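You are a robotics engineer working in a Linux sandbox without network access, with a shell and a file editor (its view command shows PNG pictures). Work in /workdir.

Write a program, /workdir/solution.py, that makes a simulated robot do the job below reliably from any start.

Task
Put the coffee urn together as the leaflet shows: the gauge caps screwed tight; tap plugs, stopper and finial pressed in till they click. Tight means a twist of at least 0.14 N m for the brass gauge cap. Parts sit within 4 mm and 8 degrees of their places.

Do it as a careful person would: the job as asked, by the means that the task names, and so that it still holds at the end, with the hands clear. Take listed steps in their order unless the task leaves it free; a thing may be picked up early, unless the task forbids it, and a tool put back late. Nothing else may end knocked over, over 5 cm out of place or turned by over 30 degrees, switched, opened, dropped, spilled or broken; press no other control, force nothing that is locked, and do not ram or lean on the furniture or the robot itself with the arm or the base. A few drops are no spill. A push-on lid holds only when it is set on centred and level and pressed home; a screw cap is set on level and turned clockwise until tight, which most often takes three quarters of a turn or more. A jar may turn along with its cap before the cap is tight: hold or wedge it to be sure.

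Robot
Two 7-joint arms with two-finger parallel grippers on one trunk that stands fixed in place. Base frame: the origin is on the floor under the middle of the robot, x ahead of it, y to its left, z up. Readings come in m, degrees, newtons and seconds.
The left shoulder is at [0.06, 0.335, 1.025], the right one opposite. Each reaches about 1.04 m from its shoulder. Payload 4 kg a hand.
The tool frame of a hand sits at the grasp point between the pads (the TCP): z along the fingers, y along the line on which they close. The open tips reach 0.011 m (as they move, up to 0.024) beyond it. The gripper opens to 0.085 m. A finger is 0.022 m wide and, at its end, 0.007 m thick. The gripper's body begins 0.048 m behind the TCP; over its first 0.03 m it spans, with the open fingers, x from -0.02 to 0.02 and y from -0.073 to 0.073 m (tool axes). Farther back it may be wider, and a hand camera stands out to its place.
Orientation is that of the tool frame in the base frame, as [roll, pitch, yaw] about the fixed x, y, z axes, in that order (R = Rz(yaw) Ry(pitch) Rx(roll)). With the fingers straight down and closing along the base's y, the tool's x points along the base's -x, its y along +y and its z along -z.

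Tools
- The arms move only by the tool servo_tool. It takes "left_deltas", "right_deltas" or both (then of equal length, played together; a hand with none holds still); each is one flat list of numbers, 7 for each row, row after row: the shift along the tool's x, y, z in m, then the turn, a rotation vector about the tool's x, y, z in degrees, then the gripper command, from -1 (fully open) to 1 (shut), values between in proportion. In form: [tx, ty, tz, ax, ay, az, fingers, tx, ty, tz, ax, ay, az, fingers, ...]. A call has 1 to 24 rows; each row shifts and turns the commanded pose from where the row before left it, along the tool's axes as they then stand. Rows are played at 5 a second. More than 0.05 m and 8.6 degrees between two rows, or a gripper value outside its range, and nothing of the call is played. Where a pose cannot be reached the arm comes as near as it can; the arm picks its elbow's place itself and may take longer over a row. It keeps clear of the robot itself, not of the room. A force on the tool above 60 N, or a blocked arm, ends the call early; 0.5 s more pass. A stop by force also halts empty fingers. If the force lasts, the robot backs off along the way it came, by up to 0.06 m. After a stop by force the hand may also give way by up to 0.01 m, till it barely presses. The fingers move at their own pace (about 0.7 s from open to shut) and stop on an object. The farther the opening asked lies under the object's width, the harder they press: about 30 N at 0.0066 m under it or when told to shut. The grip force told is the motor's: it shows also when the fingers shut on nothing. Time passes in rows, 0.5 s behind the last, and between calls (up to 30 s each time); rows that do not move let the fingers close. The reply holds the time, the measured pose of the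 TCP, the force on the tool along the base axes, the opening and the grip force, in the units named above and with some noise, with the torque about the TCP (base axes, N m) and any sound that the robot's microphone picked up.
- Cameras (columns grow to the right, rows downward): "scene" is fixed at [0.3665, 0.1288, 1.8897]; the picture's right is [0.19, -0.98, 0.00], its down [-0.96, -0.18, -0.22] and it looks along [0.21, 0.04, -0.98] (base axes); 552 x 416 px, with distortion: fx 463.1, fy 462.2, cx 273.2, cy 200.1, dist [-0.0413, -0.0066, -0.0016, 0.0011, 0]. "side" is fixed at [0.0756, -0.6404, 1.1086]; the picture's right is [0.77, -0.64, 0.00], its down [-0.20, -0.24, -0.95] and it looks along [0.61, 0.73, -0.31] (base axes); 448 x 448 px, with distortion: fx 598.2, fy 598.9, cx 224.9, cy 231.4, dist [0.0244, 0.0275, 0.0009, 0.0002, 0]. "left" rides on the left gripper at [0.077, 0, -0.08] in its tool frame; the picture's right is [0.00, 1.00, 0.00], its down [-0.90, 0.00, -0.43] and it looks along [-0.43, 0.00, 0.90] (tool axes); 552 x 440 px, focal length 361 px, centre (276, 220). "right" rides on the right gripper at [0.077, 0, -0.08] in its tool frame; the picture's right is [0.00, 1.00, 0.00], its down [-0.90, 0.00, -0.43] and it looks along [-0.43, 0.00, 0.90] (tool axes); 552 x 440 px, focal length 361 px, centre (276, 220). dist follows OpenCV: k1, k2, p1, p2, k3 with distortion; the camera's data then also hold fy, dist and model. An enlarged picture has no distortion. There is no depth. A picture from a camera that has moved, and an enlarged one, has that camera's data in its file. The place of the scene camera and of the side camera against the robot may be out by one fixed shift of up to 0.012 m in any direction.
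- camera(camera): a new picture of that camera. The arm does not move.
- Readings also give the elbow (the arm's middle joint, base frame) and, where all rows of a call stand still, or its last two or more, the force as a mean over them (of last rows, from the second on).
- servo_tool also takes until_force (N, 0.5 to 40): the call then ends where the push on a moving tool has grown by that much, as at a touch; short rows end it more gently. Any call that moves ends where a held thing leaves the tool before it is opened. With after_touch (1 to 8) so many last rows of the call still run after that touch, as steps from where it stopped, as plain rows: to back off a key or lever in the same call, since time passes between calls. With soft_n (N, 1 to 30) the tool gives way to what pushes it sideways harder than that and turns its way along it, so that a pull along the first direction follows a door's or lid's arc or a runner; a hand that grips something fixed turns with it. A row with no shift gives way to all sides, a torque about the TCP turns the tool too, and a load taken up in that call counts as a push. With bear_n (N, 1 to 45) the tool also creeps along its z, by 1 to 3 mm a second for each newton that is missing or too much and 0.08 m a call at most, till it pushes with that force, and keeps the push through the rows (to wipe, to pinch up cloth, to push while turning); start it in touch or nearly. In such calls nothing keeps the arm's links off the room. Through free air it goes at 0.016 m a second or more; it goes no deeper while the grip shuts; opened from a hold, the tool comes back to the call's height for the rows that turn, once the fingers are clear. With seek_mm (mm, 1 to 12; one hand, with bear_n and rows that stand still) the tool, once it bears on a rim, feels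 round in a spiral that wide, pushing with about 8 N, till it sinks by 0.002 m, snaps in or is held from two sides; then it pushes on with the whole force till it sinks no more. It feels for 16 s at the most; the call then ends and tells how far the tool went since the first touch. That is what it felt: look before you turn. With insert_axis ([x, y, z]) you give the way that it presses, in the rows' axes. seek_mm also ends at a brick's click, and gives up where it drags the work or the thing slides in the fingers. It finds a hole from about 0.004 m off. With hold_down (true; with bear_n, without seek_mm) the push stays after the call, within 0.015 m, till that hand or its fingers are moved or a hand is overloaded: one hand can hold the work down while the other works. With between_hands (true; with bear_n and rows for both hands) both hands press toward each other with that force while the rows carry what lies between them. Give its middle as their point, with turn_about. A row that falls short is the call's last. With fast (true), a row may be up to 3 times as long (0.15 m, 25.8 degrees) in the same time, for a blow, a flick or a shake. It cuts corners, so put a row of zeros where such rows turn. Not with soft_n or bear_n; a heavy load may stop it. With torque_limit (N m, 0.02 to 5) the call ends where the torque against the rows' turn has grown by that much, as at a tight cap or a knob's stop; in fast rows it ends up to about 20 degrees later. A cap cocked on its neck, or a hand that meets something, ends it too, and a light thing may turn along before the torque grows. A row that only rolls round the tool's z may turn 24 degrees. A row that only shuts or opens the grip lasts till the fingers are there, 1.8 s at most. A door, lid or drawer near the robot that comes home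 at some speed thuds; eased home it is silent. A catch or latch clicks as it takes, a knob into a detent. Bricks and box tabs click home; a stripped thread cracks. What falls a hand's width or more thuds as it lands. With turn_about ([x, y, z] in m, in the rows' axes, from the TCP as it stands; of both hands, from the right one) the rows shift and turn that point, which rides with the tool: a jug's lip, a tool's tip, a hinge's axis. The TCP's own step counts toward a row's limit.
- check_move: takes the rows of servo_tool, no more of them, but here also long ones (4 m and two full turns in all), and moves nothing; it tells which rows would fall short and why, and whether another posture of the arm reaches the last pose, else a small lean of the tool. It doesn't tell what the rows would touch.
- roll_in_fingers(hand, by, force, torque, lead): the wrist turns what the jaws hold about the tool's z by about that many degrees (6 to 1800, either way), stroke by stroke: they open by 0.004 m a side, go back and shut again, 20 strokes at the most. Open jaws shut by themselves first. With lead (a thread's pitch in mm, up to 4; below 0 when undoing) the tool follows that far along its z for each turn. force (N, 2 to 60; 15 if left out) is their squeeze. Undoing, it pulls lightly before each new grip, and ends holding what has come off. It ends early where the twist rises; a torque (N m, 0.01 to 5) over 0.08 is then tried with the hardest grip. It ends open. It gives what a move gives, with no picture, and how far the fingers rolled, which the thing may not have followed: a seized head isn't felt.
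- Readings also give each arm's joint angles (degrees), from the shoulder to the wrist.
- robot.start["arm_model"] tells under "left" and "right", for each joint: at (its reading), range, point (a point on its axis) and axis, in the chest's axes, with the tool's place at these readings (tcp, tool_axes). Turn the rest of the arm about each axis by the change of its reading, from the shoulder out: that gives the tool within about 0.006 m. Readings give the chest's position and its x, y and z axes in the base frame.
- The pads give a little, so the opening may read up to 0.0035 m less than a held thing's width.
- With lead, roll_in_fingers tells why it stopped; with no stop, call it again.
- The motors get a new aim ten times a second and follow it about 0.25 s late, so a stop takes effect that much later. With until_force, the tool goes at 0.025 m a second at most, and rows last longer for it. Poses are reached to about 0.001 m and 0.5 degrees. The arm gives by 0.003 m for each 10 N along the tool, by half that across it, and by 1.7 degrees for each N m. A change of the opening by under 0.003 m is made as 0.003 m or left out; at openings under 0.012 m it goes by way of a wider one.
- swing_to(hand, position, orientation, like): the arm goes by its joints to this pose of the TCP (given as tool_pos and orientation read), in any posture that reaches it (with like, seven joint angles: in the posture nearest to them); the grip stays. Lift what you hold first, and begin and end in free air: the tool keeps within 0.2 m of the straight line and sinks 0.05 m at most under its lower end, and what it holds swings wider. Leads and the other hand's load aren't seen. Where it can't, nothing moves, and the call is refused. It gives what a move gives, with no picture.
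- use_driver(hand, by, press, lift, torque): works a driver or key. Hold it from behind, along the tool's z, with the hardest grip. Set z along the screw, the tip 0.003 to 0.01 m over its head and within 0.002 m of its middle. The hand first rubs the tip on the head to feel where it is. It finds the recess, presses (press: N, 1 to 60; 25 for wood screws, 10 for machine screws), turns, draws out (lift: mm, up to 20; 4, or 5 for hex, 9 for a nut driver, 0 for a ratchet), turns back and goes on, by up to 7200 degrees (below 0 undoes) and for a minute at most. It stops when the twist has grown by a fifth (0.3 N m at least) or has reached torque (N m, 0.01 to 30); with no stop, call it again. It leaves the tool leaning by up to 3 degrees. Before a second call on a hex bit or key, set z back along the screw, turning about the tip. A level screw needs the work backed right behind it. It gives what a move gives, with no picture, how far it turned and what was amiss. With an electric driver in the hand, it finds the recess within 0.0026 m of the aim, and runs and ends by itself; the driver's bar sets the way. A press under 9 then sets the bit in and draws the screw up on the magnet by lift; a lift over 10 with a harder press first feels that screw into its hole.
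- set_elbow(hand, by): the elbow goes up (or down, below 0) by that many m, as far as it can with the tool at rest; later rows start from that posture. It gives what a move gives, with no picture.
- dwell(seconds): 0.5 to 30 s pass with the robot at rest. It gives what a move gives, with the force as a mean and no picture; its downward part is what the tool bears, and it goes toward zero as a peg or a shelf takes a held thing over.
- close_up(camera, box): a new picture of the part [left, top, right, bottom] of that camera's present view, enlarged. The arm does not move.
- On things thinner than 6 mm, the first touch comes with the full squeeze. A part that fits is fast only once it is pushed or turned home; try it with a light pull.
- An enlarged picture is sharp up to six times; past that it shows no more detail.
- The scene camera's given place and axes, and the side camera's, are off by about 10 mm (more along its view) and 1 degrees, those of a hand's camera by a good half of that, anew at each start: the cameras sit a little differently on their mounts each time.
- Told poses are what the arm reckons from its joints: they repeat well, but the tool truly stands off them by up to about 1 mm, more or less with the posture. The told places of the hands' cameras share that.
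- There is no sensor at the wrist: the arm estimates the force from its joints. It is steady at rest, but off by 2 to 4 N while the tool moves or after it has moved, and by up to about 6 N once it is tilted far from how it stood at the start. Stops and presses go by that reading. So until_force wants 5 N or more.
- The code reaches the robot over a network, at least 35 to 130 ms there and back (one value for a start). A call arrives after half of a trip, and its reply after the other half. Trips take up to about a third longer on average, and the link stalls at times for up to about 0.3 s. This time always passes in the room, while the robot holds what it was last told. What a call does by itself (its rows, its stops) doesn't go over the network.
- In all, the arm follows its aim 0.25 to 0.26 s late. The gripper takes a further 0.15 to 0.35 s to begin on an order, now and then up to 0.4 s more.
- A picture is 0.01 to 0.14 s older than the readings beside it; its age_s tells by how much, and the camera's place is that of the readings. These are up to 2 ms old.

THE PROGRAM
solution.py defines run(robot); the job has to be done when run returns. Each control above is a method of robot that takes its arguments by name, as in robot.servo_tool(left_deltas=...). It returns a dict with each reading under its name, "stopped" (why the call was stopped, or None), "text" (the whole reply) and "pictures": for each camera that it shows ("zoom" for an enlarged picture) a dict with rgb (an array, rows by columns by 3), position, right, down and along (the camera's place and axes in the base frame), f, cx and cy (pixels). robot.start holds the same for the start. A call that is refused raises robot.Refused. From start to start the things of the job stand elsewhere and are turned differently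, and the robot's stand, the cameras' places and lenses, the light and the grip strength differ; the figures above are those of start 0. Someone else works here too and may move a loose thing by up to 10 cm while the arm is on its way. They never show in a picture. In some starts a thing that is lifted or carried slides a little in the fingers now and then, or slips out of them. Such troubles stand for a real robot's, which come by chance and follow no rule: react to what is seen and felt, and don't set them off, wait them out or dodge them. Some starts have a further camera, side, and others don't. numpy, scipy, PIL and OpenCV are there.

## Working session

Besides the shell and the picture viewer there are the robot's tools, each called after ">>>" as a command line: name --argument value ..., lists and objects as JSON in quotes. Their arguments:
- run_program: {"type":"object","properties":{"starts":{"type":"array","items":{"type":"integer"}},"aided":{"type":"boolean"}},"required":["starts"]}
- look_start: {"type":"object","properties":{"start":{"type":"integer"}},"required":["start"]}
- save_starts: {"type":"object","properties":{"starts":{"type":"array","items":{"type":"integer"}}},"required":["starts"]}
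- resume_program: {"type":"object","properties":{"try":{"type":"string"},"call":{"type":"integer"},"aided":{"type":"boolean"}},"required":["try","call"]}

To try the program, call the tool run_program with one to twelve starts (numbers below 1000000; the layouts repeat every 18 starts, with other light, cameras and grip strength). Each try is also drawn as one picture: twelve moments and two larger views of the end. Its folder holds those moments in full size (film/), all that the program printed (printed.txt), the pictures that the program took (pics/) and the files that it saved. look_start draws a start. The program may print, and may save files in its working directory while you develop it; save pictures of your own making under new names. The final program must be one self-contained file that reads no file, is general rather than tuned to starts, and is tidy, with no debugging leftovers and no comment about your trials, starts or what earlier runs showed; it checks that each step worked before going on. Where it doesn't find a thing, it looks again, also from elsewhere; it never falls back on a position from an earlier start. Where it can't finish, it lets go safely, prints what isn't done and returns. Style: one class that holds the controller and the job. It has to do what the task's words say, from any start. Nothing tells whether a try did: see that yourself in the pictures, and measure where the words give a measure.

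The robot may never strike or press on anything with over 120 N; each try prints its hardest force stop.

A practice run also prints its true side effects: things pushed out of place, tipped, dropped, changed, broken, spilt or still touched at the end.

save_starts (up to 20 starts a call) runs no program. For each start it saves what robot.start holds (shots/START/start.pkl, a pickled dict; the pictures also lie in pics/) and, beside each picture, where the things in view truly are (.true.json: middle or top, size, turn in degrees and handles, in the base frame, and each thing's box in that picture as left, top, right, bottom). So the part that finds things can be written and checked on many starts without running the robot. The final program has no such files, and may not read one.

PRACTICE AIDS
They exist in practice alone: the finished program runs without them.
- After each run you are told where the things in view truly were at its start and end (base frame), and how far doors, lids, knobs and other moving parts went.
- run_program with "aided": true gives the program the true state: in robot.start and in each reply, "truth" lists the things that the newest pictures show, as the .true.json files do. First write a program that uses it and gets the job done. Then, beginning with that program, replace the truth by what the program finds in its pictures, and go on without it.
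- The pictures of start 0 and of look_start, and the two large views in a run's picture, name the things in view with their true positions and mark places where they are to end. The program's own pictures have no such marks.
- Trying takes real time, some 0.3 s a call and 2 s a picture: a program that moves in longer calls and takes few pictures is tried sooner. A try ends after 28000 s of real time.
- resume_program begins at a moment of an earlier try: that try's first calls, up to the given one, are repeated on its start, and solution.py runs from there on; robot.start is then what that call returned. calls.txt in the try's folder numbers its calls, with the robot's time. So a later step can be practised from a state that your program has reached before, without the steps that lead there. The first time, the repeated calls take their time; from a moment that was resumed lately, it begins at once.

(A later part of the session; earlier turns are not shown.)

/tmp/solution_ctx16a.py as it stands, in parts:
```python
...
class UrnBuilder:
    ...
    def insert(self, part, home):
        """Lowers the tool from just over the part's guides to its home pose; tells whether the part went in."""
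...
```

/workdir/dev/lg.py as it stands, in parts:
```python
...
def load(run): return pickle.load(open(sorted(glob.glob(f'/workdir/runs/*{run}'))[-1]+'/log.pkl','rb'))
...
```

```bash
cd /workdir; cat src/b_models.py
```

```text
EDGE_CONTRAST = 0.035
EDGE_NOISE = 0.5

# Ranges of log(red / green), log(green / blue) and log(brightness), all against the table's white.
COLOURS = {
    'brass': ((0.08, 0.36), (0.35, 9), (-1.6, 9)), 'wood': ((0.08, 0.36), (0.2, 1.0), (-1.2, 9)),
    'orange': ((0.36, 1.0), (0.5, 9), (-1.4, 9)), 'red': ((0.85, 9), (-0.5, 1.0), (-1.4, 9)),
    'blue': ((-9, -0.1), (-9, -0.3), (-1.4, 9)), 'black': ((-9, 9), (-9, 9), (-9, -1.2)),
    'grey': ((-0.12, 0.12), (-0.2, 0.12), (-3, 9)), 'greenish': ((-0.4, -0.025), (-0.1, 0.4), (-1.4, 9)),
    'green': ((-0.4, -0.06), (-0.1, 0.4), (-1.4, 9))}


def tip_of(width):
    """How far the finger tips reach beyond the TCP at this opening."""
    return 24.3 - 57.15 + np.sqrt(57.15 ** 2 - (width / 2 - 6.2) ** 2)


def finger_edges(width, inset):
    """Points along the fingers' edges, so far on their lighter side: in the light strips and past the pads' tips."""
    points = [(10.5, y, z) for y in (1.8 + inset, 7.1 - inset) for z in range(-35, -14, 4)]
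    points += [(10.5, y, inset - 37.25) for y in (3, 4, 5, 6)] + [(x, 0, inset - 0.45) for x in range(-6, 7, 2)]
    return np.array([(x, side * (width / 2 + y), tip_of(width) + z) for x, y, z in points for side in (-1, 1)])


def gripper_shape(width):
    """The fingers with their links, and the whole hand with its camera and wrist, in the tool frame."""
    tip, half = tip_of(width), width / 2
    finger = [(-10.8, 10.8, half, half + 7, tip - 37.5, tip), (-9, 9, half, half + 13, tip - 37.5, tip - 6),
              (-14, 14, half + 8, half + 20, tip - 42, tip - 28), (-14, 14, half + 3, half + 31, tip - 58, tip - 40),
              (-19, 19, 0, 62 + 0.13 * width, -100, -62), (-19, 19, half + 3, 48 + 0.25 * width, -66, tip - 56)]
    fingers = finger + [(x0, x1, -y1, -y0, z0, z1) for x0, x1, y0, y1, z0, z1 in finger]
    body = [(-20, 20, -38, 38, -100, -48), (-55, 38, -38, 38, -145, -83), (38, 99, -24, 24, -125, -83),
            (-46, 80, -46, 46, -180, -140), (-48, 48, -48, 48, -350, -180)]
    edges = [((10.5, y, -37), (10.5, y, -7)) for y in (1.8, 7.1)] + [((-6, 0, -0.45), (6, 0, -0.45))]
    edges += [((10.5, 2, z), (10.5, 6.5, z)) for z in (-37.25, -2.55)]
    lines = [[(x, side * (half + y), tip + z) for x, y, z in edge] for edge in edges for side in (-1, 1)]
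    return shape(lines=lines, boxes=fingers), shape(boxes=fingers + body)


GAUGES = [(-94, 40), (-94, -40)]
TAPS = [(-150, 40), (-150, -40)]
FILLER = (0, -99)

URN = shape(
    rings=[(198, 76.4), (198, 73.2), (196.5, 71.55), (190, 57.8), (187.7, 55.7)]
    + [(*ring, *at) for at in GAUGES for ring in ((195, 9.6), (195, 7.9), (193.6, 6.6), (116, 10.6), (116, 8.65))]
    + [(*ring, *at) for at in TAPS for ring in ((108, 12.2), (108, 7.65), (106.6, 6.56))]
    + [(*ring, *FILLER) for ring in ((186, 15), (186, 12.27), (184.6, 11.15))],
    lines=[((-190, -70, 0), (-190, 70, 0))] + [((-188, y, z), (-110, y, z)) for y in (-76.6, 76.6) for z in (0, 12)],
    tubes=[(0, 190, 75, 58), (190, 198, 76.4, 73.2), (151, 186, 15, 12.3, *FILLER)]
    + [(*tube, *at) for at in GAUGES for tube in ((183, 195, 9.6, 7.9), (167, 183, 11.6, 6.7), (92, 116, 10.6, 8.7))]
    + [(*tube, *at) for at in TAPS for tube in ((80, 108, 12.2, 7.7), (67, 80, 5, 0))],
    boxes=[(-190, -60, -76.6, 76.6, 0, 4), (-190, -109, 71.5, 76.6, 0, 12), (-190, -109, -76.6, -71.5, 0, 12),
           (-113, -109, -76.6, 76.6, 0, 12), (-140, -60, 34, 46, 88, 100), (-140, -60, -46, -34, 88, 100)])


def plug_shape(colour):
    return lathe([(0, 6), (18, 6), (18, 8.5), (22, 8.5)], hull=rounded(5.2, 17.6, 22.7, 41.6, 1.9),
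                 boxes=[(-4.6, 4.6, -17, 17, 23.3, 41.2)], colour=colour,
                 spots=[(x, y, z) for y in (-12, -4, 4, 12) for x, z in ((0, 42), (-5.2, 33), (5.2, 33))])


SHAPES = {
    'urn': URN,
    'rack': shape(lines=block(22.5, 100, 0, 25), boxes=[(-22.5, 22.5, -100, 100, 0, 25)], colour='wood',
                  spots=[(x, y, 25) for x in (-15, 15) for y in range(-90, 91, 20)]),
    'tray': shape(lines=block(70, 36, 0, 20) + frame(-67, 67, -33, 33, 20) + frame(-67, 67, -33, 33, 3),
                  boxes=[(-70, 70, -36, 36, 0, 3), (-70, 70, -36, -33, 0, 20), (-70, 70, 33, 36, 0, 20),
                         (-70, -67, -36, 36, 0, 20), (67, 70, -36, 36, 0, 20)],
                  colour='grey', spots=[(x, y, 3) for y in (-20, 0, 20) for x in (-50, -25, 0, 25, 50)]),
    'grid': shape(lines=block(32, 66, 0, 10), boxes=[(-32, 32, -66, 66, 0, 10), (-12, 12, -3, 3, 10, 28)],
                  colour='black', spots=[(x, y, 10) for x in (-29, 0, 29) for y in range(-63, 64, 21)]),
    'blue plug': plug_shape('blue'),
    'red plug': plug_shape('red'),
    'glass': lathe([(0.5, 5.9), (104, 5.9)], bands=[(z, 6.4) for z in (22, 37.5, 53, 68, 83)],
                   colour='greenish', spots=circle(105, 4.5, 8) + circle(95, 6, 6)),
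    'seal': lathe([(0, 9.35), (9, 9.35)], bore=(0, 8.3, 6.5), colour='orange',
                  spots=circle(9, 8) + circle(4.5, 9.4)),
    'cap': lathe([(0, 13.75), (26.3, 13.7), (28, 12.3)], bore=(0, 26, 10.3), colour='brass',
                 spots=circle(28, 8) + circle(14, 14) + circle(0, 12)),
    'stopper': lathe([(0, 10.2), (12, 10.4), (12, 15), (25, 15), (28, 12)], colour='black',
                     spots=circle(28, 8) + circle(19, 15) + circle(0, 6)),
    'pot': lathe([(0, 54), (100, 54), (100, 63), (103, 63), (103, 54), (120, 54)], bore=(3, 118.6, 50.5),
                 colour='grey', spots=circle(103, 59) + circle(3, 30)),
    'basket': lathe([(0, 46.8), (45, 47), (45, 55.85), (48, 55.85), (48, 47), (61, 47)], bore=(38, 59.8, 43.9),
                    rings=[(38, 36.7)], colour='brass', spots=circle(48, 53) + circle(25, 47)),
    'spreader': lathe([(0, 41.55), (2, 41.55), (2, 3.3), (7, 3.3), (7, 9), (23, 9), (25.5, 7)], colour='black',
                      spots=circle(25.5, 4, 6) + circle(16, 9, 6)),
    'lid': lathe([(0.5, 70), (35.8, 70), (52, 52), (62, 12.3), (78, 12.3), (80, 10.5), (80, 4), (90, 4)],
                 colour='black', spots=circle(80, 8, 6) + circle(70, 12.3, 6)),
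    'finial': shape(rings=[(0, 9), (0, 4.5), (13, 9)], sides=[(0, 9, 13, 9)],
                    hull=[point for ring in ((13, 9), (19, 12.2), (26, 11.5), (33.8, 6), (37, 0))
                          for point in circle(*ring, 20)],
                    tubes=[(0, 17, 9, 0), (17, 25, 11.3, 0), (18.5, 20, 12.1, 0), (25, 31, 7.5, 0), (31, 36, 2, 0)],
                    colour='brass', spots=circle(29, 9) + circle(7, 9.1)),
}
FALLEN_SHAPES = {**SHAPES, 'glass': altered(SHAPES['glass'], colour='green', spots=np.array(
    [spot for z in range(12, 100, 16) for spot in circle(z, 5.9, 7)]))}
COUNTS = {kind: 2 if kind in ('glass', 'seal', 'cap') else 1 for kind in SHAPES}
RACK_FEET = {'glass': 5, 'blue plug': 7, 'red plug': 7}
RACK_HOLES = {75: 'glass', 28: 'glass', -22: 'blue plug', -78: 'red plug'}
OBLONG = ('rack', 'tray', 'grid', 'blue plug', 'red plug')
WIDE = ('tray', 'grid', 'pot', 'basket', 'spreader', 'lid')
REVERSIBLE = ('glass', 'seal')
FLAT = ('tray', 'grid', 'spreader', 'lid')
HELD_BY_RIM = ('pot', 'basket')

# The angles from upright at which a part that has fallen over can come to rest.
LEANS = {'blue plug': (102,), 'red plug': (102,), 'glass': (90,), 'seal': (90,), 'cap': (90, 180),
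         'stopper': (66, 90, 180), 'pot': (85,), 'basket': (79,), 'finial': (80,)}


def handling(width, low, back, tilts, entry, spots=((0, 0),), spare=(13, 7), lift=25, slide=0, short=0,
             clicks=False, squeeze=0):
    """How a part is held and put in, in its own frame.

    The fingers close along its y on a spot of this width; the pads' lowest corner is at the height
    low, so far back from the spot. The hand's tilts and spare openings are listed best first. The
    part comes free after the lift, and meets its seat's guides at the entry height; where there is
    no room above the seat, it slides in from so far in front. It is let down so far short of its
    seat, and then pushed home. A soft part is squeezed only to the given opening.
    """
    return SimpleNamespace(**locals())


HANDLING = {
    'tray': handling(3, 8, 10, (8, 0), 8, spots=((0, -34.5), (0, 34.5)), spare=(20, 12), slide=64, short=4.5),
    'grid': handling(6, 12, 2, (50,), 16, spare=(18, 12), slide=64),
    'blue plug': handling(36, 24, 3, (45,), 18, spare=(7,), lift=35, clicks=True),
    'red plug': handling(36, 24, 3, (45,), 18, spare=(7,), lift=35, clicks=True),
    'glass': handling(12, 94, 1.5, (35, 25, 45), 92, lift=35),
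    'seal': handling(18.7, 1, 2, (22, 30, 40), 13, short=-0.45, squeeze=13),
    'cap': handling(27.6, 12, 4, (25, 35, 45), 16),
    'stopper': handling(29.6, 13.5, 3, (30, 40, 20), 12, clicks=True),
    'pot': handling(5, 105, 6, (30, 40, 20), 104, spots=((0, 52.2), (0, -52.2)), spare=(17,)),
    'basket': handling(3.5, 50, 4, (30, 40, 20), 45, spots=((0, 45.5), (0, -45.5)), spare=(17,)),
    'spreader': handling(18, 9, 5, (20, 30), 23),
    'lid': handling(24.6, 64, 2, (35, 45, 25), 38),
    'finial': handling(24.5, 10, 2, (35, 45, 25, 55), 11, clicks=True),
}

# Where a small part may be held just to move it: the height, the width there, and the turn of the line of closing.
ACROSS, SIDEWAYS, ENDWAYS = (0, 0, 0), (0, 0, 90), (90, 0, 0)
PLUG_HOLDS = [(23, 36, ACROSS), (34, 11.2, SIDEWAYS), (6, 12, ACROSS), (21, 42, ENDWAYS)]
PASSING_HOLDS = {
    'blue plug': PLUG_HOLDS, 'red plug': PLUG_HOLDS, 'glass': [(height, 12, ACROSS) for height in (52, 78, 26)],
    'seal': [(4.5, 18.7, ACROSS), (4.5, 9, ENDWAYS)], 'cap': [(14, 27.6, ACROSS), (14, 28, ENDWAYS)],
    'stopper': [(18, 29.6, ACROSS), (14, 28, ENDWAYS)], 'finial': [(19, 24.5, ACROSS), (18.5, 37, ENDWAYS)]}

# The leaflet's steps in their order: the part, what it goes on, and its seat there.
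LEAFLET = [
    ('tray', 'urn', upright(-150, 0, 4, -90)), ('grid', 'tray', upright(0, 0, 4, 90)),
    ('blue plug', 'urn', upright(*TAPS[0], 90)), ('red plug', 'urn', upright(*TAPS[1], 90)),
    *((kind, 'urn', upright(*at, z)) for kind, z in (('glass', 103), ('seal', 195), ('cap', 190)) for at in GAUGES),
    ('stopper', 'urn', upright(*FILLER, 174)), ('pot', 'urn', upright(z=90)), ('basket', 'urn', upright(z=165)),
    ('spreader', 'urn', upright(z=203)), ('lid', 'urn', upright(z=190)), ('finial', 'lid', upright(z=80)),
]
GRIP_SLACK = 2.2
TRIES_ASIDE = [(0, 0, 0), (0, 0, 0), (-2, 0, 0), (2, 0, 0), (0, 2, 0), (0, -2, 0)]
CAP_TRAVEL = 4
CAP_LEAST_TURN = 500
CAP_PITCH = 1.5
CAP_TORQUE = 0.28

TABLE = SimpleNamespace(x=(490, 960), y=(-350, 680), z=720)
LEAFLET_STAND = shape(boxes=[(0, 10, -225, 225, 0, 290)]), pose_of((865, 510, TABLE.z), turned((0, 34, 0)))
MIDDLE = 110
SHOULDERS = {'left': np.array([60, 335, 1025]), 'right': np.array([60, -335, 1025])}
SIDES = {'left': 1, 'right': -1}
EASY_POSTURE = [0, 20, 0, 100, 0, 50, 0]
FREE_HEIGHT = 1120

# Viewpoints over a hand's half of the table: x, distance from the middle, height, heading and tilt.
VIEWPOINTS = [(600, 275, 490, 0, 30), (620, 0, 500, 0, 30), (760, 260, 460, 0, 25), (660, 400, 440, -60, 40),
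              (520, 250, 440, 0, 25), (780, 60, 480, -10, 32)]

# The loose things in the order of the search, and the likeness from which each is taken as found.
SURE = {'grid': 0.6, 'basket': 0.5, 'pot': 0.42, 'lid': 0.38, 'spreader': 0.42, 'tray': 0.38, 'rack': 0.38,
        'blue plug': 0.33, 'red plug': 0.33, 'glass': 0.17, 'stopper': 0.45, 'cap': 0.4, 'finial': 0.5, 'seal': 0.45}
SURE_FALLEN = {**dict.fromkeys(SURE, 0.3), 'glass': 0.17, 'seal': 0.42}
SURE_SEATED = 0.22
RIVALS = {'cap': [('finial', -0.15)], 'finial': [('cap', 0.15)]}


@functools.lru_cache(maxsize=None)
def hand_skin(width):
    return skin(gripper_shape(width)[1], 6)


@functools.lru_cache(maxsize=None)
def skin_of(kind):
    return skin(SHAPES[kind], 5)


@functools.lru_cache(maxsize=None)
def middle_of(kind):
    return UP * skin_of(kind)[:, 2].max() / 2


@functools.lru_cache(maxsize=None)
def radius_of(kind):
    return np.linalg.norm(skin_of(kind) - middle_of(kind), axis=1).max()


def search_step(kind):
    """The step (mm) of a first search for a part that may lie in any way."""
    return 2.8 if kind == 'glass' else np.clip(radius_of(kind) / 9, 2.2, 4.5)


def orientations(kind):
    """Rotations that cover the ways in which a part may lie, near enough to one another for a first search."""
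    apart = np.degrees(2.4 * search_step(kind) / radius_of(kind))
    most, tilt = (30, 15) if kind in FLAT else (90 if kind in REVERSIBLE else 180, apart)
    for lean in np.linspace(0, most, int(np.ceil(most / tilt)) + 1):
        for heading in np.linspace(0, 2 * np.pi, 1 + int(360 * np.sin(np.radians(lean)) / tilt), endpoint=False):
            for spin in np.arange(0, 180, apart) if kind in OBLONG else [0]:
                yield turned((lean * np.cos(heading), lean * np.sin(heading), 0)) @ turned(UP * spin)


@functools.lru_cache(maxsize=None)
def rests(kind):
    """The leans and poses in which a part rests on a level floor, with its middle over the origin."""
    found = []
    for lean, spin in itertools.product((0, *LEANS.get(kind, ())), (0, 180)):
        rotation = turned((0, lean, 0)) @ turned(UP * spin)
        position = -rotation[0] @ middle_of(kind), 0, -(skin_of(kind) @ rotation[2]).min()
        found.append((lean, pose_of(position, rotation)))
    return found


def swing_of(kind, pose):
    """The turn about the vertical (degrees) that moves a part's ends by a millimetre; zero if no turn shows."""
    if kind not in OBLONG and abs(pose[2, 2]) > 0.95:
        return 0.0
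    return np.degrees(1 / np.hypot(*pose[:2, :3] @ (skin_of(kind) - middle_of(kind)).T).max())


def flipped(kind, pose):
    return nudged(pose, (0, 0, 0, 0, 180, 0), middle_of(kind))


def spins(kind, pose):
    """The poses in which a part looks the same as in this one."""
    poses = [pose]
    if kind in REVERSIBLE and lean_of(pose) > 45:
        poses.append(flipped(kind, pose))
    return [pose @ upright(yaw=yaw) for pose in poses for yaw in range(0, 360, 180 if kind in OBLONG else 15)]


def passing_holds(kind):
    """Holds just for moving a small part: cost, the tool's axes, the spot, the width there and how much it may differ.

    A round part may also be held askew, where it turns in the closing fingers.
    """
    for rank, (height, width, turn) in enumerate(PASSING_HOLDS[kind]):
        for tilt in range(-180, 180, 15) if turn != ENDWAYS or kind in OBLONG else (90,):
            yield 6 * rank, turned(turn) @ hand_axes(0, tilt), UP * height, width, GRIP_SLACK
    for skew, tilt in itertools.product((-66, -45, -22, 22, 45, 66), (90, 65, 115)):
        axes, middle = turned((skew, 0, 0)) @ hand_axes(0, tilt), middle_of(kind)
        span = (skin_of(kind) - middle) @ axes[:, 1]
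        if kind not in RACK_FEET:
            yield 25, axes, middle + axes[:, 1] * (span.min() + span.max()) / 2, np.ptp(span), 14


def grips(kind, final):
    """Ways to hold a part, with the tool's pose in the part's frame; only the final ones can put it in its seat."""
    how = HANDLING[kind]

    def grip(cost, axes, spot, on_pad, width=how.width, slack=GRIP_SLACK):
        pose = pose_of(spot - axes @ np.add(on_pad, UP * tip_of(width)), axes)
        return SimpleNamespace(cost=cost, pose=pose, width=width, slack=np.inf if how.squeeze else slack,
                               squeeze=how.squeeze if width == how.width else 0)

    for rank, tilt in enumerate(how.tilts):
        for x, y in how.spots:
            yield grip(1.5 * rank, hand_axes(0, tilt), (x - how.back, y, how.low), (-11, 0, 0))
    for cost, depth in () if kind in WIDE else ((40, 7), (43, 4.3), (46, 1.5)):
        for tilt in (90, 75) if final else ():
            yield grip(cost + (90 - tilt) / 5, hand_axes(0, tilt), UP * (how.low + 11), -UP * depth)
        for (extra, axes, spot, *size), edge in () if final else itertools.product(passing_holds(kind), (0, -1, 1)):
            lean = min((lean for lean, rest in rests(kind) if downward(rest[:3, :3] @ axes)), default=np.inf)
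            yield grip(cost + extra + lean / 2 + 7 * abs(edge), axes, spot, (7.5 * edge, 0, -depth), *size)
```

```bash
cd /workdir; sed -n '1,/def take_stock/p' src/d_robot.py | sed -n '/def view_from\|def look\b\|def look(/,$p'; grep -n "    def " src/d_robot.py | cut -c1-90
```

```text
    def look(self, hand, box=None):
        """A picture of the hand's camera, or of a box of its view, ready for fitting shapes."""
        if box is None:
            picture = self.call('camera', camera=hand)['pictures'][hand]
        else:
            picture = self.call('close_up', camera=hand, box=box)['pictures']['zoom']
        rgb = np.asarray(picture['rgb'])
        if hand not in self.whites:
            values = rgb.reshape(-1, 3).astype(np.float32)
            light = values.mean(1)
            plain = (np.ptp(values, axis=1) < 0.3 * light) & (light > np.percentile(light, 40))
            self.whites[hand] = np.median(values[plain], 0)
        view = SimpleNamespace(hand=hand, f=picture['f'], centre=np.array([picture['cx'], picture['cy']]),
                               tool=self.tool(hand), mount=self.mounts[hand],
                               gripper=gripper_shape(self.width(hand))[0], **developed(rgb, self.whites[hand]))
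        self.keep(view)  #DEV
        return view

    def look_closer(self, view, points):
        """An enlarged picture of the part of the view in which these points lie."""
        places = pixels(view, np.eye(4), points)
        size = np.array(view.rgb.shape[1::-1])
        half = size / 2 * np.clip(((np.ptp(places, axis=0) + 24) / size).max(), 0.25, 1)
        middle = np.clip((places.min(0) + places.max(0)) / 2, half, size - half)
        return self.look(view.hand, [int(edge) for edge in (*middle - half, *middle + half)])

    def look_from(self, hand, pose):
        self.fingers[hand] = self.fingers[hand] if self.held else 85.0
        self.travel(hand, pose)
        return self.look(hand)

    def stance(self, hand, eye, heading, tilt):
        """The tool's pose that puts the camera at the eye point."""
        axes = hand_axes(heading, tilt)
        return self.within_reach(hand, pose_of(eye - axes @ self.mounts[hand][:3, 3], axes))

    def viewpoints(self, hand):
        return [self.stance(hand, (x, MIDDLE + y * SIDES[hand], self.table + z), heading * SIDES[hand], tilt)
                for x, y, z, heading, tilt in VIEWPOINTS]

    def overview(self, hand, number=0):
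        """A picture of the hand's half of the table; each number is another viewpoint."""
        return self.look_from(hand, self.viewpoints(hand)[number])

    def view_of_urn(self, hand, aside=15, tilt=40, beside=0):
        """A near picture of the urn, from so many degrees off the arm's line to it, and aimed so far beside it."""
        middle = apply(self.one_of('urn').pose, (-50, beside, 150))
        heading = np.degrees(np.arctan2(*(middle - SHOULDERS[hand])[1::-1])) + aside * SIDES[hand]
        eye = middle - 270 * hand_axes(heading, tilt) @ self.mounts[hand][:3, 2]
        return self.look_from(hand, self.stance(hand, eye, heading, tilt))

    def calibrate_camera(self, hand):
        """Finds how the camera sits on its mount, first by the fingers, then by the urn seen from four places."""
        view = self.overview(hand, 1)
        self.mounts[hand] = view.mount = inverse(find_fingers([view], self.width(hand))) @ view.tool @ view.mount
        if self.one_of('urn') is None:
            self.things.append(SimpleNamespace(kind='urn', seated=True, pose=self.find_urn(view)))
        urn = self.one_of('urn')
        views = [self.view_of_urn(hand, *where) for where in ((-55, 35, 0), (0, 42, 70), (0, 42, -70), (50, 38, 0))]
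        for depths in ((-6, -3, 0, 3, 6), (0,)):
            urns = [max((self.settle(view, urn, shifted(urn.pose, UP * depth), 5) for depth in depths),
                        key=lambda fit: fit[1]) for view in views]
            fingers = find_fingers([*views, view], self.width(hand))
            self.mounts[hand], urn.pose, error = calibrate(views, [fit[0] for fit in urns], fingers)
            self.note('calibrated', hand, [fit[1] for fit in urns], error, urn.pose[:3, 3], yaw_of(urn.pose))  #DEV
            for each in views:
                each.mount = self.mounts[hand]
        self.table = urn.pose[2, 3]
        if error > 0.8:
            raise RuntimeError(f'the {hand} camera does not see the urn clearly')

    def one_of(self, kind):
        return next((thing for thing in self.things if thing.kind == kind), None)

    def find_urn(self, view):
        """The urn's pose, wherever it stands in the view."""
        anchors = [upright(x, y, self.table, yaw) for x in range(600, 861, 65) for y in range(-85, 306, 65)
                   for yaw in range(-40, 41, 8)]
        urn = self.one_of('urn') or SimpleNamespace(kind='urn')
        fits = [self.settle(view, urn, shifted(pose, UP * depth), 8)
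                for _, pose in scan(view, URN, anchors, grid((33, 33, 0), 5), 5)[:4] for depth in (-6, 0, 6)]
        pose, quality = max(fits, key=lambda fit: fit[1])
        self.note('urn', pose[:3, 3], quality)  #DEV
        if quality < 0.3:
            raise RuntimeError('the urn is not to be seen')
        return pose

    def in_front_of(self, view, thing):
        """All that may hide a thing in the view."""
        load = [(SHAPES[self.held.kind], view.tool @ self.held.in_hand)] if self.held else []
        return self.obstacles(thing) + load

    def settle(self, view, thing, pose, reach, pivot=None, by_colour=True):
        """The pose of a thing at rest that lies within reach of a guess, and how well the picture bears it out."""
        bearing, others = pose_of(rotation=pose[:3, :3]), self.in_front_of(view, thing)
        form = warped(SHAPES[thing.kind], bearing)
        if not by_colour:
            form = altered(form, spots=form.spots[:0])
        if thing.kind == 'urn':
            turn, middle, spreads = 0.4 * reach * (reach > 3), (-50, 0, 170), [2, 2, 1, 0.3, 0.3, 0.5]
        else:
            turn, middle = min(reach * swing_of(thing.kind, pose), 12), middle_of(thing.kind)
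            spreads = [2, 2, 0.4, 0, 0, turn]
        pivot = apply(bearing, middle if pivot is None else pivot)
        level = home_in(view, form, pose_of(pose[:3, 3]), (reach, reach, 0), max(reach / 5, 0.8), (0, 0, turn),
                        others, pivot)
        level = refine([view], form, level, spreads, others, pivot)
        quality = likeness(view, form, level, others)
        self.mark(view, SHAPES[thing.kind], level @ bearing, others, quality)  #DEV
        return level @ bearing, quality

    def follow(self, view, thing, reach):
        """A loose thing's pose near where it was, and its likeness; zero if it fits better farther off."""
        pose, quality = self.settle(view, thing, thing.pose, reach)
        if quality < 1.4 * SURE[thing.kind] and thing.kind in (*WIDE, 'rack'):
            for _, far in scan(view, SHAPES[thing.kind], [pose], grid((100, 100, 0), 3), 3, self.obstacles(thing)):
                if gap_between(far, pose)[0] > 5 and self.settle(view, thing, far, 4)[1] > quality + 0.08:
                    return pose, 0.0
        return pose, quality

    def rack_places(self, kind):
        rack = self.one_of('rack')
        return [rack.pose @ upright(0, y, RACK_FEET[kind]) for y, owner in RACK_HOLES.items() if rack and owner == kind]

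    def candidates(self, view, kind):
        """Likely poses of a loose thing that stands upright in its hole or on the table, the best first."""
        form = SHAPES[kind]
        if kind in RACK_FEET:
            shifts, others = grid((1, 1, 0), 1), self.obstacles()
            found = [(tint(view, form, place, shifts, others).max(), place) for place in self.rack_places(kind)]
            return best_first(found)
        tiles = np.array([(x + 30, y + 30, self.table) for x in range(*TABLE.x, 60) for y in range(*TABLE.y, 60)])
        tiles = tiles[framed(view, pixels(view, np.eye(4), tiles), -25)]
        step, yaws = 4.5 if kind in (*WIDE, 'rack') else 2.5, np.arange(-90, 90, 6.5) if kind in OBLONG else [0]
        anchors = [upright(*tile, yaw) for tile in tiles for yaw in yaws]
        return scan(view, form, anchors, grid((32, 32, 0), step), step, peaks=2)

    def vacant(self, kind, pose):
        """Whether no known thing stands where a thing with this pose would."""
        points = apply(pose, skin_of(kind))
        others = [thing for thing in self.things if not (thing.kind == 'rack' and kind in RACK_FEET)]
        return all(np.hypot(*(thing.pose - pose)[:2, 3]) > 10
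                   and min(gaps_to(SHAPES[thing.kind], apply(inverse(thing.pose), points), 1), default=1) > -1.4
                   for thing in others if thing is not self.held)

    def missing(self, kind):
        return COUNTS[kind] - sum(thing.kind == kind for thing in self.things)

    def take_stock(self, view):
6:    def __init__(self, robot):
24:    def call(self, control, **arguments):
35:    def tool(self, hand):
39:    def width(self, hand):
42:    def grips_something(self, hand):
48:    def origin(self, hand):
52:    def rows(self, hand, poses):
61:    def move(self, hand, *goals, step=35.0, **options):
77:    def go(self, hand, *goals, **options):
87:    def ease_off(self, hand):
93:    def feel_for_hole(self, hand):
102:    def set_fingers(self, hand, width):
109:    def swing(self, hand, pose, like=EASY_POSTURE):
115:    def overhead(self, hand, pose):
119:    def within_reach(self, hand, pose):
125:    def park(self, hand):
133:    def obstacles(self, *without):
137:    def gaps(self, points, poses, obstacles, within):
148:    def strain(self, hand, poses):
161:    def load(self):
167:    def relief(self):
177:    def low_way(self, start, goal, points):
190:    def way_to(self, hand, goal):
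212:    def travel(self, hand, goal):
229:    def can_follow(self, hand, goals):
237:    def told_camera(picture):
241:    def look(self, hand, box=None):
259:    def look_closer(self, view, points):
267:    def look_from(self, hand, pose):
272:    def stance(self, hand, eye, heading, tilt):
277:    def viewpoints(self, hand):
281:    def overview(self, hand, number=0):
285:    def view_of_urn(self, hand, aside=15, tilt=40, beside=0):
292:    def calibrate_camera(self, hand):
312:    def one_of(self, kind):
315:    def find_urn(self, view):
328:    def in_front_of(self, view, thing):
333:    def settle(self, view, thing, pose, reach, pivot=None, by_colour=True):
352:    def follow(self, view, thing, reach):
361:    def rack_places(self, kind):
365:    def candidates(self, view, kind):
378:    def vacant(self, kind, pose):
386:    def missing(self, kind):
389:    def take_stock(self, view):
408:    def confirm(self, view, kind, guess):
422:    def clues(self, view, kind):
439:    def search_fallen(self, view, kind):
463:    def search_seat(self, hand, kind, seat):
473:    def search_hole(self, view, place):
487:    def examine(self, view, kind, lead):
491:        def worth(stance):
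497:        def merit(fit):
514:    def brought_to_rest(self, kind, pose, eye):
531:    def could_rest(self, kind, pose):
542:    def carry_along(self, base, pose):
548:    def forget(self, thing, fallen=False):
```

```bash
cd /workdir; grep -h -A6 "pick spreader" runs/*/out.txt 2>/dev/null | grep before | awk '{print}' | sed 's/.*before//' | cut -c1-80 | tail -70 | awk '{print $0}' | tr '\n' ';' | cut -c1-3500; echo; sed -n '/^def shape/,/^def hidden/p' src/a_geometry.py; cat runs/086_start204/pics/520_left.json | cut -c1-600; sed -n 1,47p src/d_robot.py; sed -n 236,240p src/d_robot.py
```

```text
 [1.3 0.0 -0.3] 0.56 ; [0.3 -0.2 -0.1] 0.84 ; [0.4 -0.4 0.7] 0.82 ; [-0.3 -0.5 0.1] 0.52 | true-est [-0.6 0.3 -0.5] tilt 0; [1.0 -2.9 -1.0] 0.58 | true-est [0.5 0.4 -1.1] tilt 0; [-0.9 -0.8 0.4] 0.70 | true-est [1.2 0.2 -0.4] tilt 0; [-0.2 -0.1 0.2] 0.55 | true-est [0.0 0.5 -1.3] tilt 0; [-1.7 0.8 -0.1] 0.63 | true-est [-0.3 -0.6 -0.4] tilt 0; [0.9 0.3 -0.1] 0.25 | true-est [-1.5 -0.5 0.6] tilt 0; [0.8 0.0 0.8] 0.63 | true-est [0.6 -0.7 -0.3] tilt 0; [-0.8 -1.1 0.3] 0.56 | true-est [0.2 0.6 -2.1] tilt 0; [-1.5 0.2 0.4] 0.46 ; [0.0 -0.9 0.2] 0.62 ; [-0.6 -0.5 0.0] 0.62 ; [-0.4 -0.4 0.3] 0.57 ; [2.5 -0.1 -0.0] 0.27 ; [-0.9 -0.9 0.3] 0.53 ; [-0.4 -0.5 0.5] 0.53 ; [-0.5 0.7 0.4] 0.64 ; [0.2 0.4 0.2] 0.61 ; [-0.0 -0.3 0.4] 0.63 ; [-0.8 1.4 0.8] 0.52 ; [0.4 -3.0 -0.7] 0.58 ; [0.1 -0.1 -0.7] 0.58 ; [-1.0 0.1 0.4] 0.35 ; [-0.8 -0.0 0.3] 0.65 ; [0.5 1.1 0.3] 0.39 ; [0.4 -0.2 0.3] 0.69 ; [1.0 0.0 0.9] 0.63 ; [0.7 -0.0 0.6] 0.39 ; [0.4 0.5 0.6] 0.55 ; [-0.2 -0.5 0.5] 0.47 ; [-0.8 -0.5 0.1] 0.65 ; [1.8 0.4 0.2] 0.25 ; [2.4 1.0 0.1] 0.25 ; [-0.9 -0.9 0.0] 0.25 ; [1.4 -0.5 -0.0] 0.26 ; [-0.8 -0.1 0.3] 0.60 ; [0.6 -0.6 0.5] 0.67 ; [-0.4 -1.3 0.1] 0.61 ; [-0.3 0.5 0.5] 0.48 ; [-0.5 -0.0 0.6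] 0.69 ; [-0.4 -1.1 0.8] 0.55 ; [-0.7 -1.7 1.1] 0.55 ; [0.3 -0.6 0.2] 0.54 ; [-0.8 -0.3 0.6] 0.64 ; [-1.1 -1.2 0.8] 0.65 ; [1.1 -0.0 0.1] 0.28 ; [2.3 -0.0 -0.0] 0.29 ; [0.1 1.6 1.3] 0.63 ; [2.9 0.7 0.2] 0.25 ; [-0.6 0.0 0.4] 0.57 ; [-0.3 -0.2 0.2] 0.57 ; [-0.7 -2.8 -0.6] 0.45 ; [0.2 -1.1 0.4] 0.41 ; [2.4 -0.8 0.2] 0.29 ; [1.6 -1.2 0.0] 0.29 ; [-0.8 -2.0 0.2] 0.39 ; [-3.5 -0.7 -1.2] 0.63 ; [-0.4 -0.8 0.4] 0.61 ; [-1.2 -0.6 -0.3] 0.71 ; [-0.1 0.3 0.5] 0.55 ; [-1.3 -0.5 -0.0] 0.73 ; [0.3 -0.5 -0.4] 0.61 ; [-0.4 -0.0 0.4] 0.60 ; [3.1 0.3 1.2] 0.52 ; [-1.6 -0.9 -0.1] 0.50 ; [0.1 -0.1 0.2] 0.50 ; [0.0 -2.7 -0.5] 0.36 ; [0.1 -2.8 -0.3] 0.35 ;

def shape(rings=(), bands=(), lines=(), sides=(), hull=(), tubes=(), boxes=(), colour=None, spots=()):
    """A thing in its own frame, with the origin under its middle and z up.

    Seen as edges: rings (z, radius[, x, y]), bands (rings that show only from the side), lines (from, to), and
    the outlines of round sides (z0, radius0, z1, radius1) and of a smooth body that spans the hull's points.
    Solid: tubes (z0, z1, outer, inner[, x, y]) and boxes (x0, x1, y0, y1, z0, z1).
    The spots are points of its surface that show its colour.
    """
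    def table(rows, width):
        return np.array([tuple(r) + (0,) * (width - len(r)) for r in rows], float).reshape(-1, width)
    bounds = [*boxes, *((x - r, x + r, y - r, y + r, z0, z1) for z0, z1, r, _, x, y in table(tubes, 6))]
    corners = [corner for box in bounds for corner in itertools.product(box[:2], box[2:4], box[4:])]
    return SimpleNamespace(rings=table(rings, 4), bands=table(bands, 4), lines=np.array(lines, float).reshape(-1, 2, 3),
                           sides=table(sides, 4), hull=table(hull, 3),
                           tubes=table(tubes, 6), boxes=table(boxes, 6), corners=table(corners, 3),
                           colour=colour, spots=table(spots, 3), warp=np.eye(4))


def altered(record, **changes):
    return SimpleNamespace(**{**vars(record), **changes})


def warped(form, warp):
    """How a shape looks once it is squeezed or turned (4 x 4) within its frame."""
    return altered(form, warp=warp, spots=apply(warp, form.spots))


def circle(z, radius, count=12):
    angles = np.arange(count) * 2 * np.pi / count
    return [(radius * np.cos(a), radius * np.sin(a), z) for a in angles]


def frame(x0, x1, y0, y1, z):
    corners = [(x0, y0, z), (x1, y0, z), (x1, y1, z), (x0, y1, z)]
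    return [(corners[i - 1], corners[i]) for i in range(4)]


def lathe(profile, bore=None, rings=(), **more):
    """A round thing from its profile of (z, radius) pairs; a bore is (z0, z1, radius)."""
    sides = [(*a, *b) for a, b in zip(profile, profile[1:]) if b[0] > a[0]]
    tubes = []
    for z0, r0, z1, r1 in sides:
        steps = np.linspace((z0, r0), (z1, r1), 2 + int(abs(r1 - r0) // 6))
        for (low, a), (high, b) in zip(steps, steps[1:]):
            hollow = bore is not None and bore[0] <= (low + high) / 2 <= bore[1]
            tubes.append((low, high, min(a, b), bore[2] if hollow else 0))
    mouths = [(z, bore[2]) for z in bore[:2]] if bore else []
    return shape(rings=[*profile, *mouths, *rings], sides=sides, tubes=tubes, **more)


def block(x, y, z0, z1):
    """The edges of a box that reaches x and y to either side."""
    return (frame(-x, x, -y, y, z0) + frame(-x, x, -y, y, z1)
            + [((a, b, z0), (a, b, z1)) for a in (-x, x) for b in (-y, y)])


def rounded(x, y, z0, z1, radius):
    """Points on the rounded corners of a box that reaches x and y to either side."""
    ways = np.array([way for way in itertools.product((0, 1, 2), repeat=3) if 2 in way], float)
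    corner = (x, y, (z1 - z0) / 2) + radius * (ways / np.linalg.norm(ways, axis=1, keepdims=True) - 1)
    return [point * signs + UP * (z0 + z1) / 2 for point in corner for signs in itertools.product((-1, 1), repeat=3)]


def edge_points(form, eye, spacing):
    """Points along the edges of a shape as seen from the eye, and the edges' directions."""
    points, directions, lines = [], [], list(form.lines)
    eye = apply(inverse(form.warp), eye)
    for z, radius, x, y in [*form.rings, *(form.bands if np.hypot(*eye[:2]) > 0.3 * abs(eye[2]) else ())]:
        count = int(np.clip(2 * np.pi * radius / spacing, 16, 120))
        angles = (np.arange(count) + 0.5) * 2 * np.pi / count
        points.append(np.c_[x + radius * np.cos(angles), y + radius * np.sin(angles), np.full(count, z)])
        directions.append(np.c_[-np.sin(angles), np.cos(angles), np.zeros(count)])
    if len(form.hull):
        rays = (form.hull - eye) @ np.linalg.svd(eye[None])[2].T
        rim = cv2.convexHull((1000 * rays[:, 1:] / rays[:, :1]).astype(np.float32), returnPoints=False)[:, 0]
        lines += zip(form.hull[rim], form.hull[np.roll(rim, 1)])
    for z0, r0, z1, r1 in form.sides:
        cosine = (r0 + (r1 - r0) * (eye[2] - z0) / (z1 - z0)) / max(np.hypot(*eye[:2]), 1e-6)
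        if abs(cosine) < 0.95:
            for a in np.arctan2(eye[1], eye[0]) + np.array([-1, 1]) * np.arccos(cosine):
                lines.append(np.array([(r * np.cos(a), r * np.sin(a), z) for z, r in ((z0, r0), (z1, r1))]))
    for start, end in lines:
        length = np.linalg.norm(end - start)
        along = (end - start) / length
        sight = (eye - start) / np.linalg.norm(eye - start)
        count = int(np.clip(length * np.linalg.norm(np.cross(along, sight)) / spacing + 0.5, 0, 50))
        points.append(start + np.outer((np.arange(count) + 0.5) / max(count, 1), end - start))
        directions.append(np.tile(along, (count, 1)))
    return apply(form.warp, np.vstack(points)), np.vstack(directions) @ form.warp[:3, :3].T


def hidden(form, points, eye, margin):
{"position": [0.6109, 0.5193, 0.8985], "right": [0.2532, -0.9674, 0.0017], "down": [-0.9633, -0.2519, 0.0928], "along": [-0.0893, -0.0252, -0.9957], "f": 361.1, "cx": 276.0, "cy": 220.0, "age_s": 0.038}


class UrnBuilder:
    """Drives both arms and puts the coffee urn together."""

    def __init__(self, robot):
        self.robot = robot
        self.state = robot.start
        self.fingers = {hand: 85.0 for hand in SIDES}
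        self.mounts = {hand: inverse(self.tool(hand)) @ self.told_camera(robot.start['pictures'][hand])
                       for hand in SIDES}
        self.aims = {hand: None for hand in SIDES}
        self.whites = {}
        self.table = TABLE.z
        self.things = []
        self.last_seen = dict.fromkeys(SHAPES, MIDDLE)
        self.fallen = set()
        self.held = None
        self.clicked = False
        self.awkward = []

    # ------------------------------------------------------------ arms

    def call(self, control, **arguments):
        """Uses one of the robot's controls and takes in its readings."""
        try:
            reply = getattr(self.robot, control)(**arguments)
        except self.robot.Refused as refusal:
            raise RuntimeError(f'{control} was refused: {refusal}') from refusal
        if 'left_tool_pos' in reply:
            self.state = reply
        self.clicked |= 'snap' in reply['text']
        return reply

    def tool(self, hand):
        axes = Rotation.from_euler('xyz', self.state[f'{hand}_orientation'], degrees=True).as_matrix()
        return pose_of(1000 * np.array(self.state[f'{hand}_tool_pos']), axes)

    def width(self, hand):
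        return 1000 * self.state[f'{hand}_width']

    def grips_something(self, hand):
        """Whether the fingers bear on a thing that keeps them from the opening asked."""
        if self.fingers[hand] == 0:
            return self.width(hand) > 1.2
        return self.state[f'{hand}_gripper_force'] > 1.2

    @staticmethod
    def told_camera(picture):
        left, _, right = np.linalg.svd(np.array([picture['right'], picture['down'], picture['along']]).T)
        return pose_of(1000 * np.array(picture['position']), left @ right)
```

```bash
cd /workdir; cat tools/build.sh; ls dev tools; cat dev/hooks.py 2>/dev/null | head -90; ls runs/083_start*/ | head -20
```

```text
#!/bin/bash
cd /workdir
if [ "$1" = final ]; then cat src/[a-e]_*.py | grep -v '#DEV' > solution.py; else cat src/[a-e]_*.py dev/hooks.py $1 > solution.py; fi
python3 -c "import ast;ast.parse(open('/workdir/solution.py').read())" && wc -l solution.py
dev:
b2.py
ba.py
base.py
c1.py
c2.py
c3.py
c4.py
c5.py
c6.py
cal.pkl
cal2.pkl
cal3.pkl
cal_data.py
cal_test.py
cams0.pkl
cf1.py
d1.py
drop.py
e1.py
e2.py
e3.py
e4.py
ed.py
f1.py
f2.py
f3.py
ff1.py
ff2.py
ff3.py
g1.py
g2.py
g3.py
g4.py
g5.py
geo.py
gl1.py
gr1.py
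gr2.py
h1.py
h2.py
h3.py
hooks.py
lg.py
m1.py
m2.py
m3.py
m4.py
m5.py
m6.py
mount.py
mount2.py
n1.py
n2.py
n3.py
n4.py
n5.py
n6.py
n7.py
n8.py
o1.py
o2.py
off.py
p1.py
p2.py
p3.py
q1.py
q2.py
r1.py
s1.py
seal_exp.py
seal_exp2.py
sim.py
t1.py
t2.py
t3.py
t4.py
t5.py
t6.py
t7.py
truth0.pkl
u1.py
u2.py
u3.py
urn0.pkl
urn1.pkl
urn2.pkl
x0.py
x1.py
x2.py
y1.py

tools:
a.sh
build.sh
last.sh
lint.py
lp.py
mont.py
o.sh
pp.py
pv.py
resume.py
resume_seal.py
s.py


# ---- development hooks
import pickle, time, contextlib, traceback
np.set_printoptions(precision=2, suppress=True, linewidth=200)
NAMES={'pot':'inner coffee pot','basket':'brass filter basket','spreader':'water spreader','lid':'domed urn lid','tray':'urn drip tray','grid':'black drip grid','glass':'gauge glass','seal':'orange gauge seal','finial':'brass finial','cap':'brass gauge cap','blue plug':'blue tap plug','red plug':'red tap plug','stopper':'black filler stopper'}
HALF={'pot':60,'basket':30.5,'spreader':13,'lid':45,'tray':10,'grid':14,'glass':52,'seal':4.5,'finial':18.5,'cap':14,'blue plug':21,'red plug':21,'stopper':14}
def _fmt(x):
    if isinstance(x,(float,np.floating)): return f'{x:.2f}'
    if isinstance(x,np.ndarray): return '['+' '.join(f'{v:.1f}' for v in x.ravel())+']'
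    if isinstance(x,(list,tuple)): return '('+' '.join(_fmt(v) for v in x)+')'
    return str(x)
def _note(self,*a): print('  ',*[_fmt(x) for x in a],flush=True)
def _trace(self,hand,goal,r,tag=''):
    T=self.tool(hand); e=''
    if goal is not None: e='e'+_fmt(T[:3,3]-goal[:3,3])+_fmt(Rotation.from_matrix(T[:3,:3]@goal[:3,:3].T).as_rotvec(degrees=True))
    extra=[l[:150] for l in r['text'].split('\n') if l.strip() and not l.startswith(('left_','right_','chest','t:')) and 'joints allow' not in l]
    print(f"#{self.n} t={r['t']:.0f} {hand[0]}{tag} {_fmt(T[:3,3])} {e} F{_fmt(np.array(r[hand+'_wrist_force']))} w={self.width(hand):.1f} g={r[hand+'_gripper_force']} j={np.round(r[hand+'_joint angles']).astype(int).tolist()} {extra or ''}".replace(', ',','),flush=True)
def _keep(self,view):
    view.index=len(self.views); view.marks=[]; view.truth=self.truth; view.width=self.width(view.hand); view.n=self.n; view.white=self.whites[view.hand]; view.things=[altered(t) for t in self.things]; view.table=self.table; self.views.append(SimpleNamespace(**{k:v for k,v in vars(view).items() if k not in('tone','smooth','fields','hues')})); print(f'   pic {view.index} #{self.n}')
def _mark(self,view,form,pose,others,q):
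    view.marks.append(([k for k,f in [*SHAPES.items(),*FALLEN_SHAPES.items()] if f is form][0],pose,q,pixels(view,pose,outline(view,form,pose,6*pixel_size(view,pose),others)[0]).astype(np.float32)))
def _true(self,kind,pose,rel=False):
    c=[t for t in self.truth or [] if t['name']==NAMES.get(kind)]
    if not c: return ''
    mid=apply(pose,(0,0,HALF[kind])); t=min(c,key=lambda t:np.linalg.norm(np.array(t['centre'])*1000-mid)); p=np.array(t['centre'])*1000
    return f"| true-est {_fmt(p-mid)} tilt {abs(round(t['tilt']-lean_of(pose))) if lean_of(pose)>20 else min(t['tilt'],180-t['tilt']) if kind in REVERSIBLE else t['tilt']}"+(f" at {_fmt(p-(717,110,720))} z {_fmt(np.array(t['foot_top_z'])*1000-720)} yaw {t['yaw']}" if rel else '')
_call=UrnBuilder.call
CAP=[1500]
def _call2(self,control,**k):
    if time.time()-self.began>CAP[0]: raise KeyboardInterrupt('time cap')
    t=time.time(); r=_call(self,control,**k); self.n+=1
    s=self.spent.setdefault(control,[0,0]); s[0]+=1; s[1]+=time.time()-t
    if r.get('truth'): self.truth=r['truth']
    return r
UrnBuilder.note=_note; UrnBuilder.trace=_trace; UrnBuilder.keep=_keep; UrnBuilder.mark=_mark; UrnBuilder.true=_true; UrnBuilder.call=_call2
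def run(robot):
    b=UrnBuilder(robot); b.views=[]; b.began=time.time(); b.n=0; b.spent={}; b.truth=robot.start.get('truth'); t=time.time()
    with open('out.txt','w') as f, contextlib.redirect_stdout(f):
        try: b.build()
        except (Exception,KeyboardInterrupt): print(traceback.format_exc())
        print('spent',{k:(v[0],round(v[1])) for k,v in b.spent.items()},round(time.time()-t),'cpu',round(time.process_time()))
        pickle.dump([{**{k:v for k,v in vars(v).items() if k not in('tone','smooth','fields','hues','gripper','rgb')},'png':cv2.imencode('.png',v.rgb)[1]} for v in b.views],open('log.pkl','wb'))
    print(*[l[:200] for l in open('out.txt').read().split('\n') if l and not l.startswith(('#','  '))][-12:],sep='\n')
runs/083_start181/:
calls.txt
film
film.png
log.pkl
out.txt
pics
printed.txt
solution.py

runs/083_start183/:
calls.txt
film
film.png
log.pkl
out.txt
pics
printed.txt
solution.py
```

```bash
cd /workdir; cat dev/lg.py; cat > /tmp/col.py <<'E'
import pickle,glob,sys,numpy as np
sys.path.insert(0,'/workdir')
out=[]
for f in sorted(glob.glob('/workdir/runs/0[5-7]*/log.pkl')):
    try: V=pickle.load(open(f,'rb'))
    except Exception as e: print(f,e); continue
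    for v in V:
        ks={m[0] for m in v['marks']}
        seated={t.kind for t in v.get('things',[]) if getattr(t,'seated',False)}
        if 'spreader' in ks or ('basket' in seated or 'basket' in ks) and 'pot' in seated and 'spreader' not in seated or 'lid' in ks or ('spreader' in seated and 'lid' not in seated):
            v['run']=f.split('/')[-2]; v['marks']=[m[:3] for m in v['marks']]; v.pop('truth',None); out.append(v)
pickle.dump(out,open('/tmp/spr.pkl','wb')); print(len(out),len({v['run'] for v in out}))
E
timeout 550 python3 /tmp/col.py; ls -la /tmp/spr.pkl; free -g
```

```text
"""Offline access to logged pictures."""
import pickle,glob,sys
exec(''.join(open(f).read() for f in sorted(glob.glob('/workdir/src/[a-c]_*.py'))))
np.set_printoptions(precision=1, suppress=True, linewidth=200)
NAMES={'pot':'inner coffee pot','basket':'brass filter basket','spreader':'water spreader','lid':'domed urn lid','tray':'urn drip tray','grid':'black drip grid','glass':'gauge glass','seal':'orange gauge seal','finial':'brass finial','cap':'brass gauge cap','blue plug':'blue tap plug','red plug':'red tap plug','stopper':'black filler stopper'}
def load(run): return pickle.load(open(sorted(glob.glob(f'/workdir/runs/*{run}'))[-1]+'/log.pkl','rb'))
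def mk(d):
    v=SimpleNamespace(**{**d,**developed(cv2.imdecode(d['png'],1),d['white'])})
    v.gripper=gripper_shape(d['width'])[0]; return v
def true_err(d,kind,pose):
    c=[t for t in d['truth'] or [] if t['name']==NAMES.get(kind)]
    mid=apply(pose,(0,0,c[0]['size'][2]*500)); t=min(c,key=lambda t:np.linalg.norm(np.array(t['centre'])*1000-mid))
    return np.array(t['centre'])*1000-mid,t['tilt']
def held(L):
    for d in L:
        if d['marks'] and d['marks'][0][0] in HANDLING and abs(d['width']-HANDLING[d['marks'][0][0]].width)<2.8 and d['width']>1: yield d
def draw(v,form,pose,col,im=None,sc=1,others=()):
    im=cv2.resize(v.rgb[...,::-1],None,fx=sc,fy=sc,interpolation=cv2.INTER_CUBIC) if im is None else im
    for p in pixels(v,pose,outline(v,form,pose,5*pixel_size(v,pose)/sc,others)[0]): cv2.circle(im,tuple(int(x) for x in (p*sc-.5)*8),8,col,-1,cv2.LINE_AA,3)
    return im
def tile(ims,c,name='/workdir/v/a.png'):
    h,w=ims[0].shape[:2]; ims=[cv2.resize(i,(w,h)) for i in ims]+[np.zeros((h,w,3),np.uint8)]*(-len(ims)%c)
    cv2.imwrite(name,np.vstack([np.hstack(ims[i:i+c]) for i in range(0,len(ims),c)]))
3910 88
-rw-r--r-- 1 agent agent 1270602423 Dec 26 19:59 /tmp/spr.pkl
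               total        used        free      shared  buff/cache   available
Mem:               3           0           2           0           1           3
Swap:              0           0           0
```

```bash
cd /workdir; cat > /tmp/col2.py <<'E'
import pickle,numpy as np,collections
V=pickle.load(open('/tmp/spr.pkl','rb'))
last={}
for v in V:
    if any(m[0]=='spreader' and m[1][2,3]>900 for m in v['marks']): last[v['run'].split('_')[1]]=v['run']
runs=set(last.values()); print(len(runs))
S=collections.defaultdict(list)
for v in V:
    if v['run'] not in runs or 'things' not in v: continue
    ms=[m for m in v['marks'] if m[0]=='spreader']
    th={t.kind:t for t in v['things']}
    if ms:
        m=max(ms,key=lambda m:m[2]); v['pose'],v['q']=m[1],m[2]
        z=m[1][2,3]; eye=(v['tool']@v['mount'])[:3,3]; d=np.linalg.norm(eye-m[1][:3,3])
        if z<728: key='zoom' if v['f']>400 else 'near' if d<260 else 'far'
        elif 'spreader' in th and th['spreader'].seated: key='seated'
        else: key='held'
        S[key].append(v)
    elif 'basket' in th and th['basket'].seated and not th.get('spreader',th['basket']).seated and any(m[0]=='basket' for m in v['marks']): S['empty'].append(v)
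    elif any(m[0]=='lid' for m in v['marks']) and 'lid' in th and th['lid'].seated and not ('finial' in th and th['finial'].seated) and len([w for w in S['lid'] if w['run']==v['run']])<2: S['lid'].append(v)
for k,x in S.items():
    print(k,len(x)); pickle.dump(x,open(f'/tmp/spr_{k}.pkl','wb'))
    if 'q' in x[0]: print(np.round(np.percentile([v['q'] for v in x],[0,5,10,25,50,75,100]),2))
E
python3 /tmp/col2.py; rm /tmp/spr.pkl; ls -la /tmp/spr_*
```

```text
69
far 583
[0.   0.13 0.34 0.49 0.62 0.71 0.94]
zoom 121
[0.08 0.31 0.36 0.42 0.47 0.52 0.62]
empty 138
near 83
[0.25 0.25 0.28 0.42 0.53 0.61 0.73]
held 284
[-0.    0.13  0.21  0.61  0.7   0.74  0.84]
seated 148
[0.02 0.12 0.44 0.5  0.55 0.7  0.79]
lid 134
-rw-r--r-- 1 agent agent  47687283 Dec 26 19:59 /tmp/spr_empty.pkl
-rw-r--r-- 1 agent agent 204229533 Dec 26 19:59 /tmp/spr_far.pkl
-rw-r--r-- 1 agent agent  86896104 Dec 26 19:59 /tmp/spr_held.pkl
-rw-r--r-- 1 agent agent  42687168 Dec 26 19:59 /tmp/spr_lid.pkl
-rw-r--r-- 1 agent agent  23911650 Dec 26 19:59 /tmp/spr_near.pkl
-rw-r--r-- 1 agent agent  50887313 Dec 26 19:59 /tmp/spr_seated.pkl
-rw-r--r-- 1 agent agent  34096516 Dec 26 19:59 /tmp/spr_zoom.pkl
```

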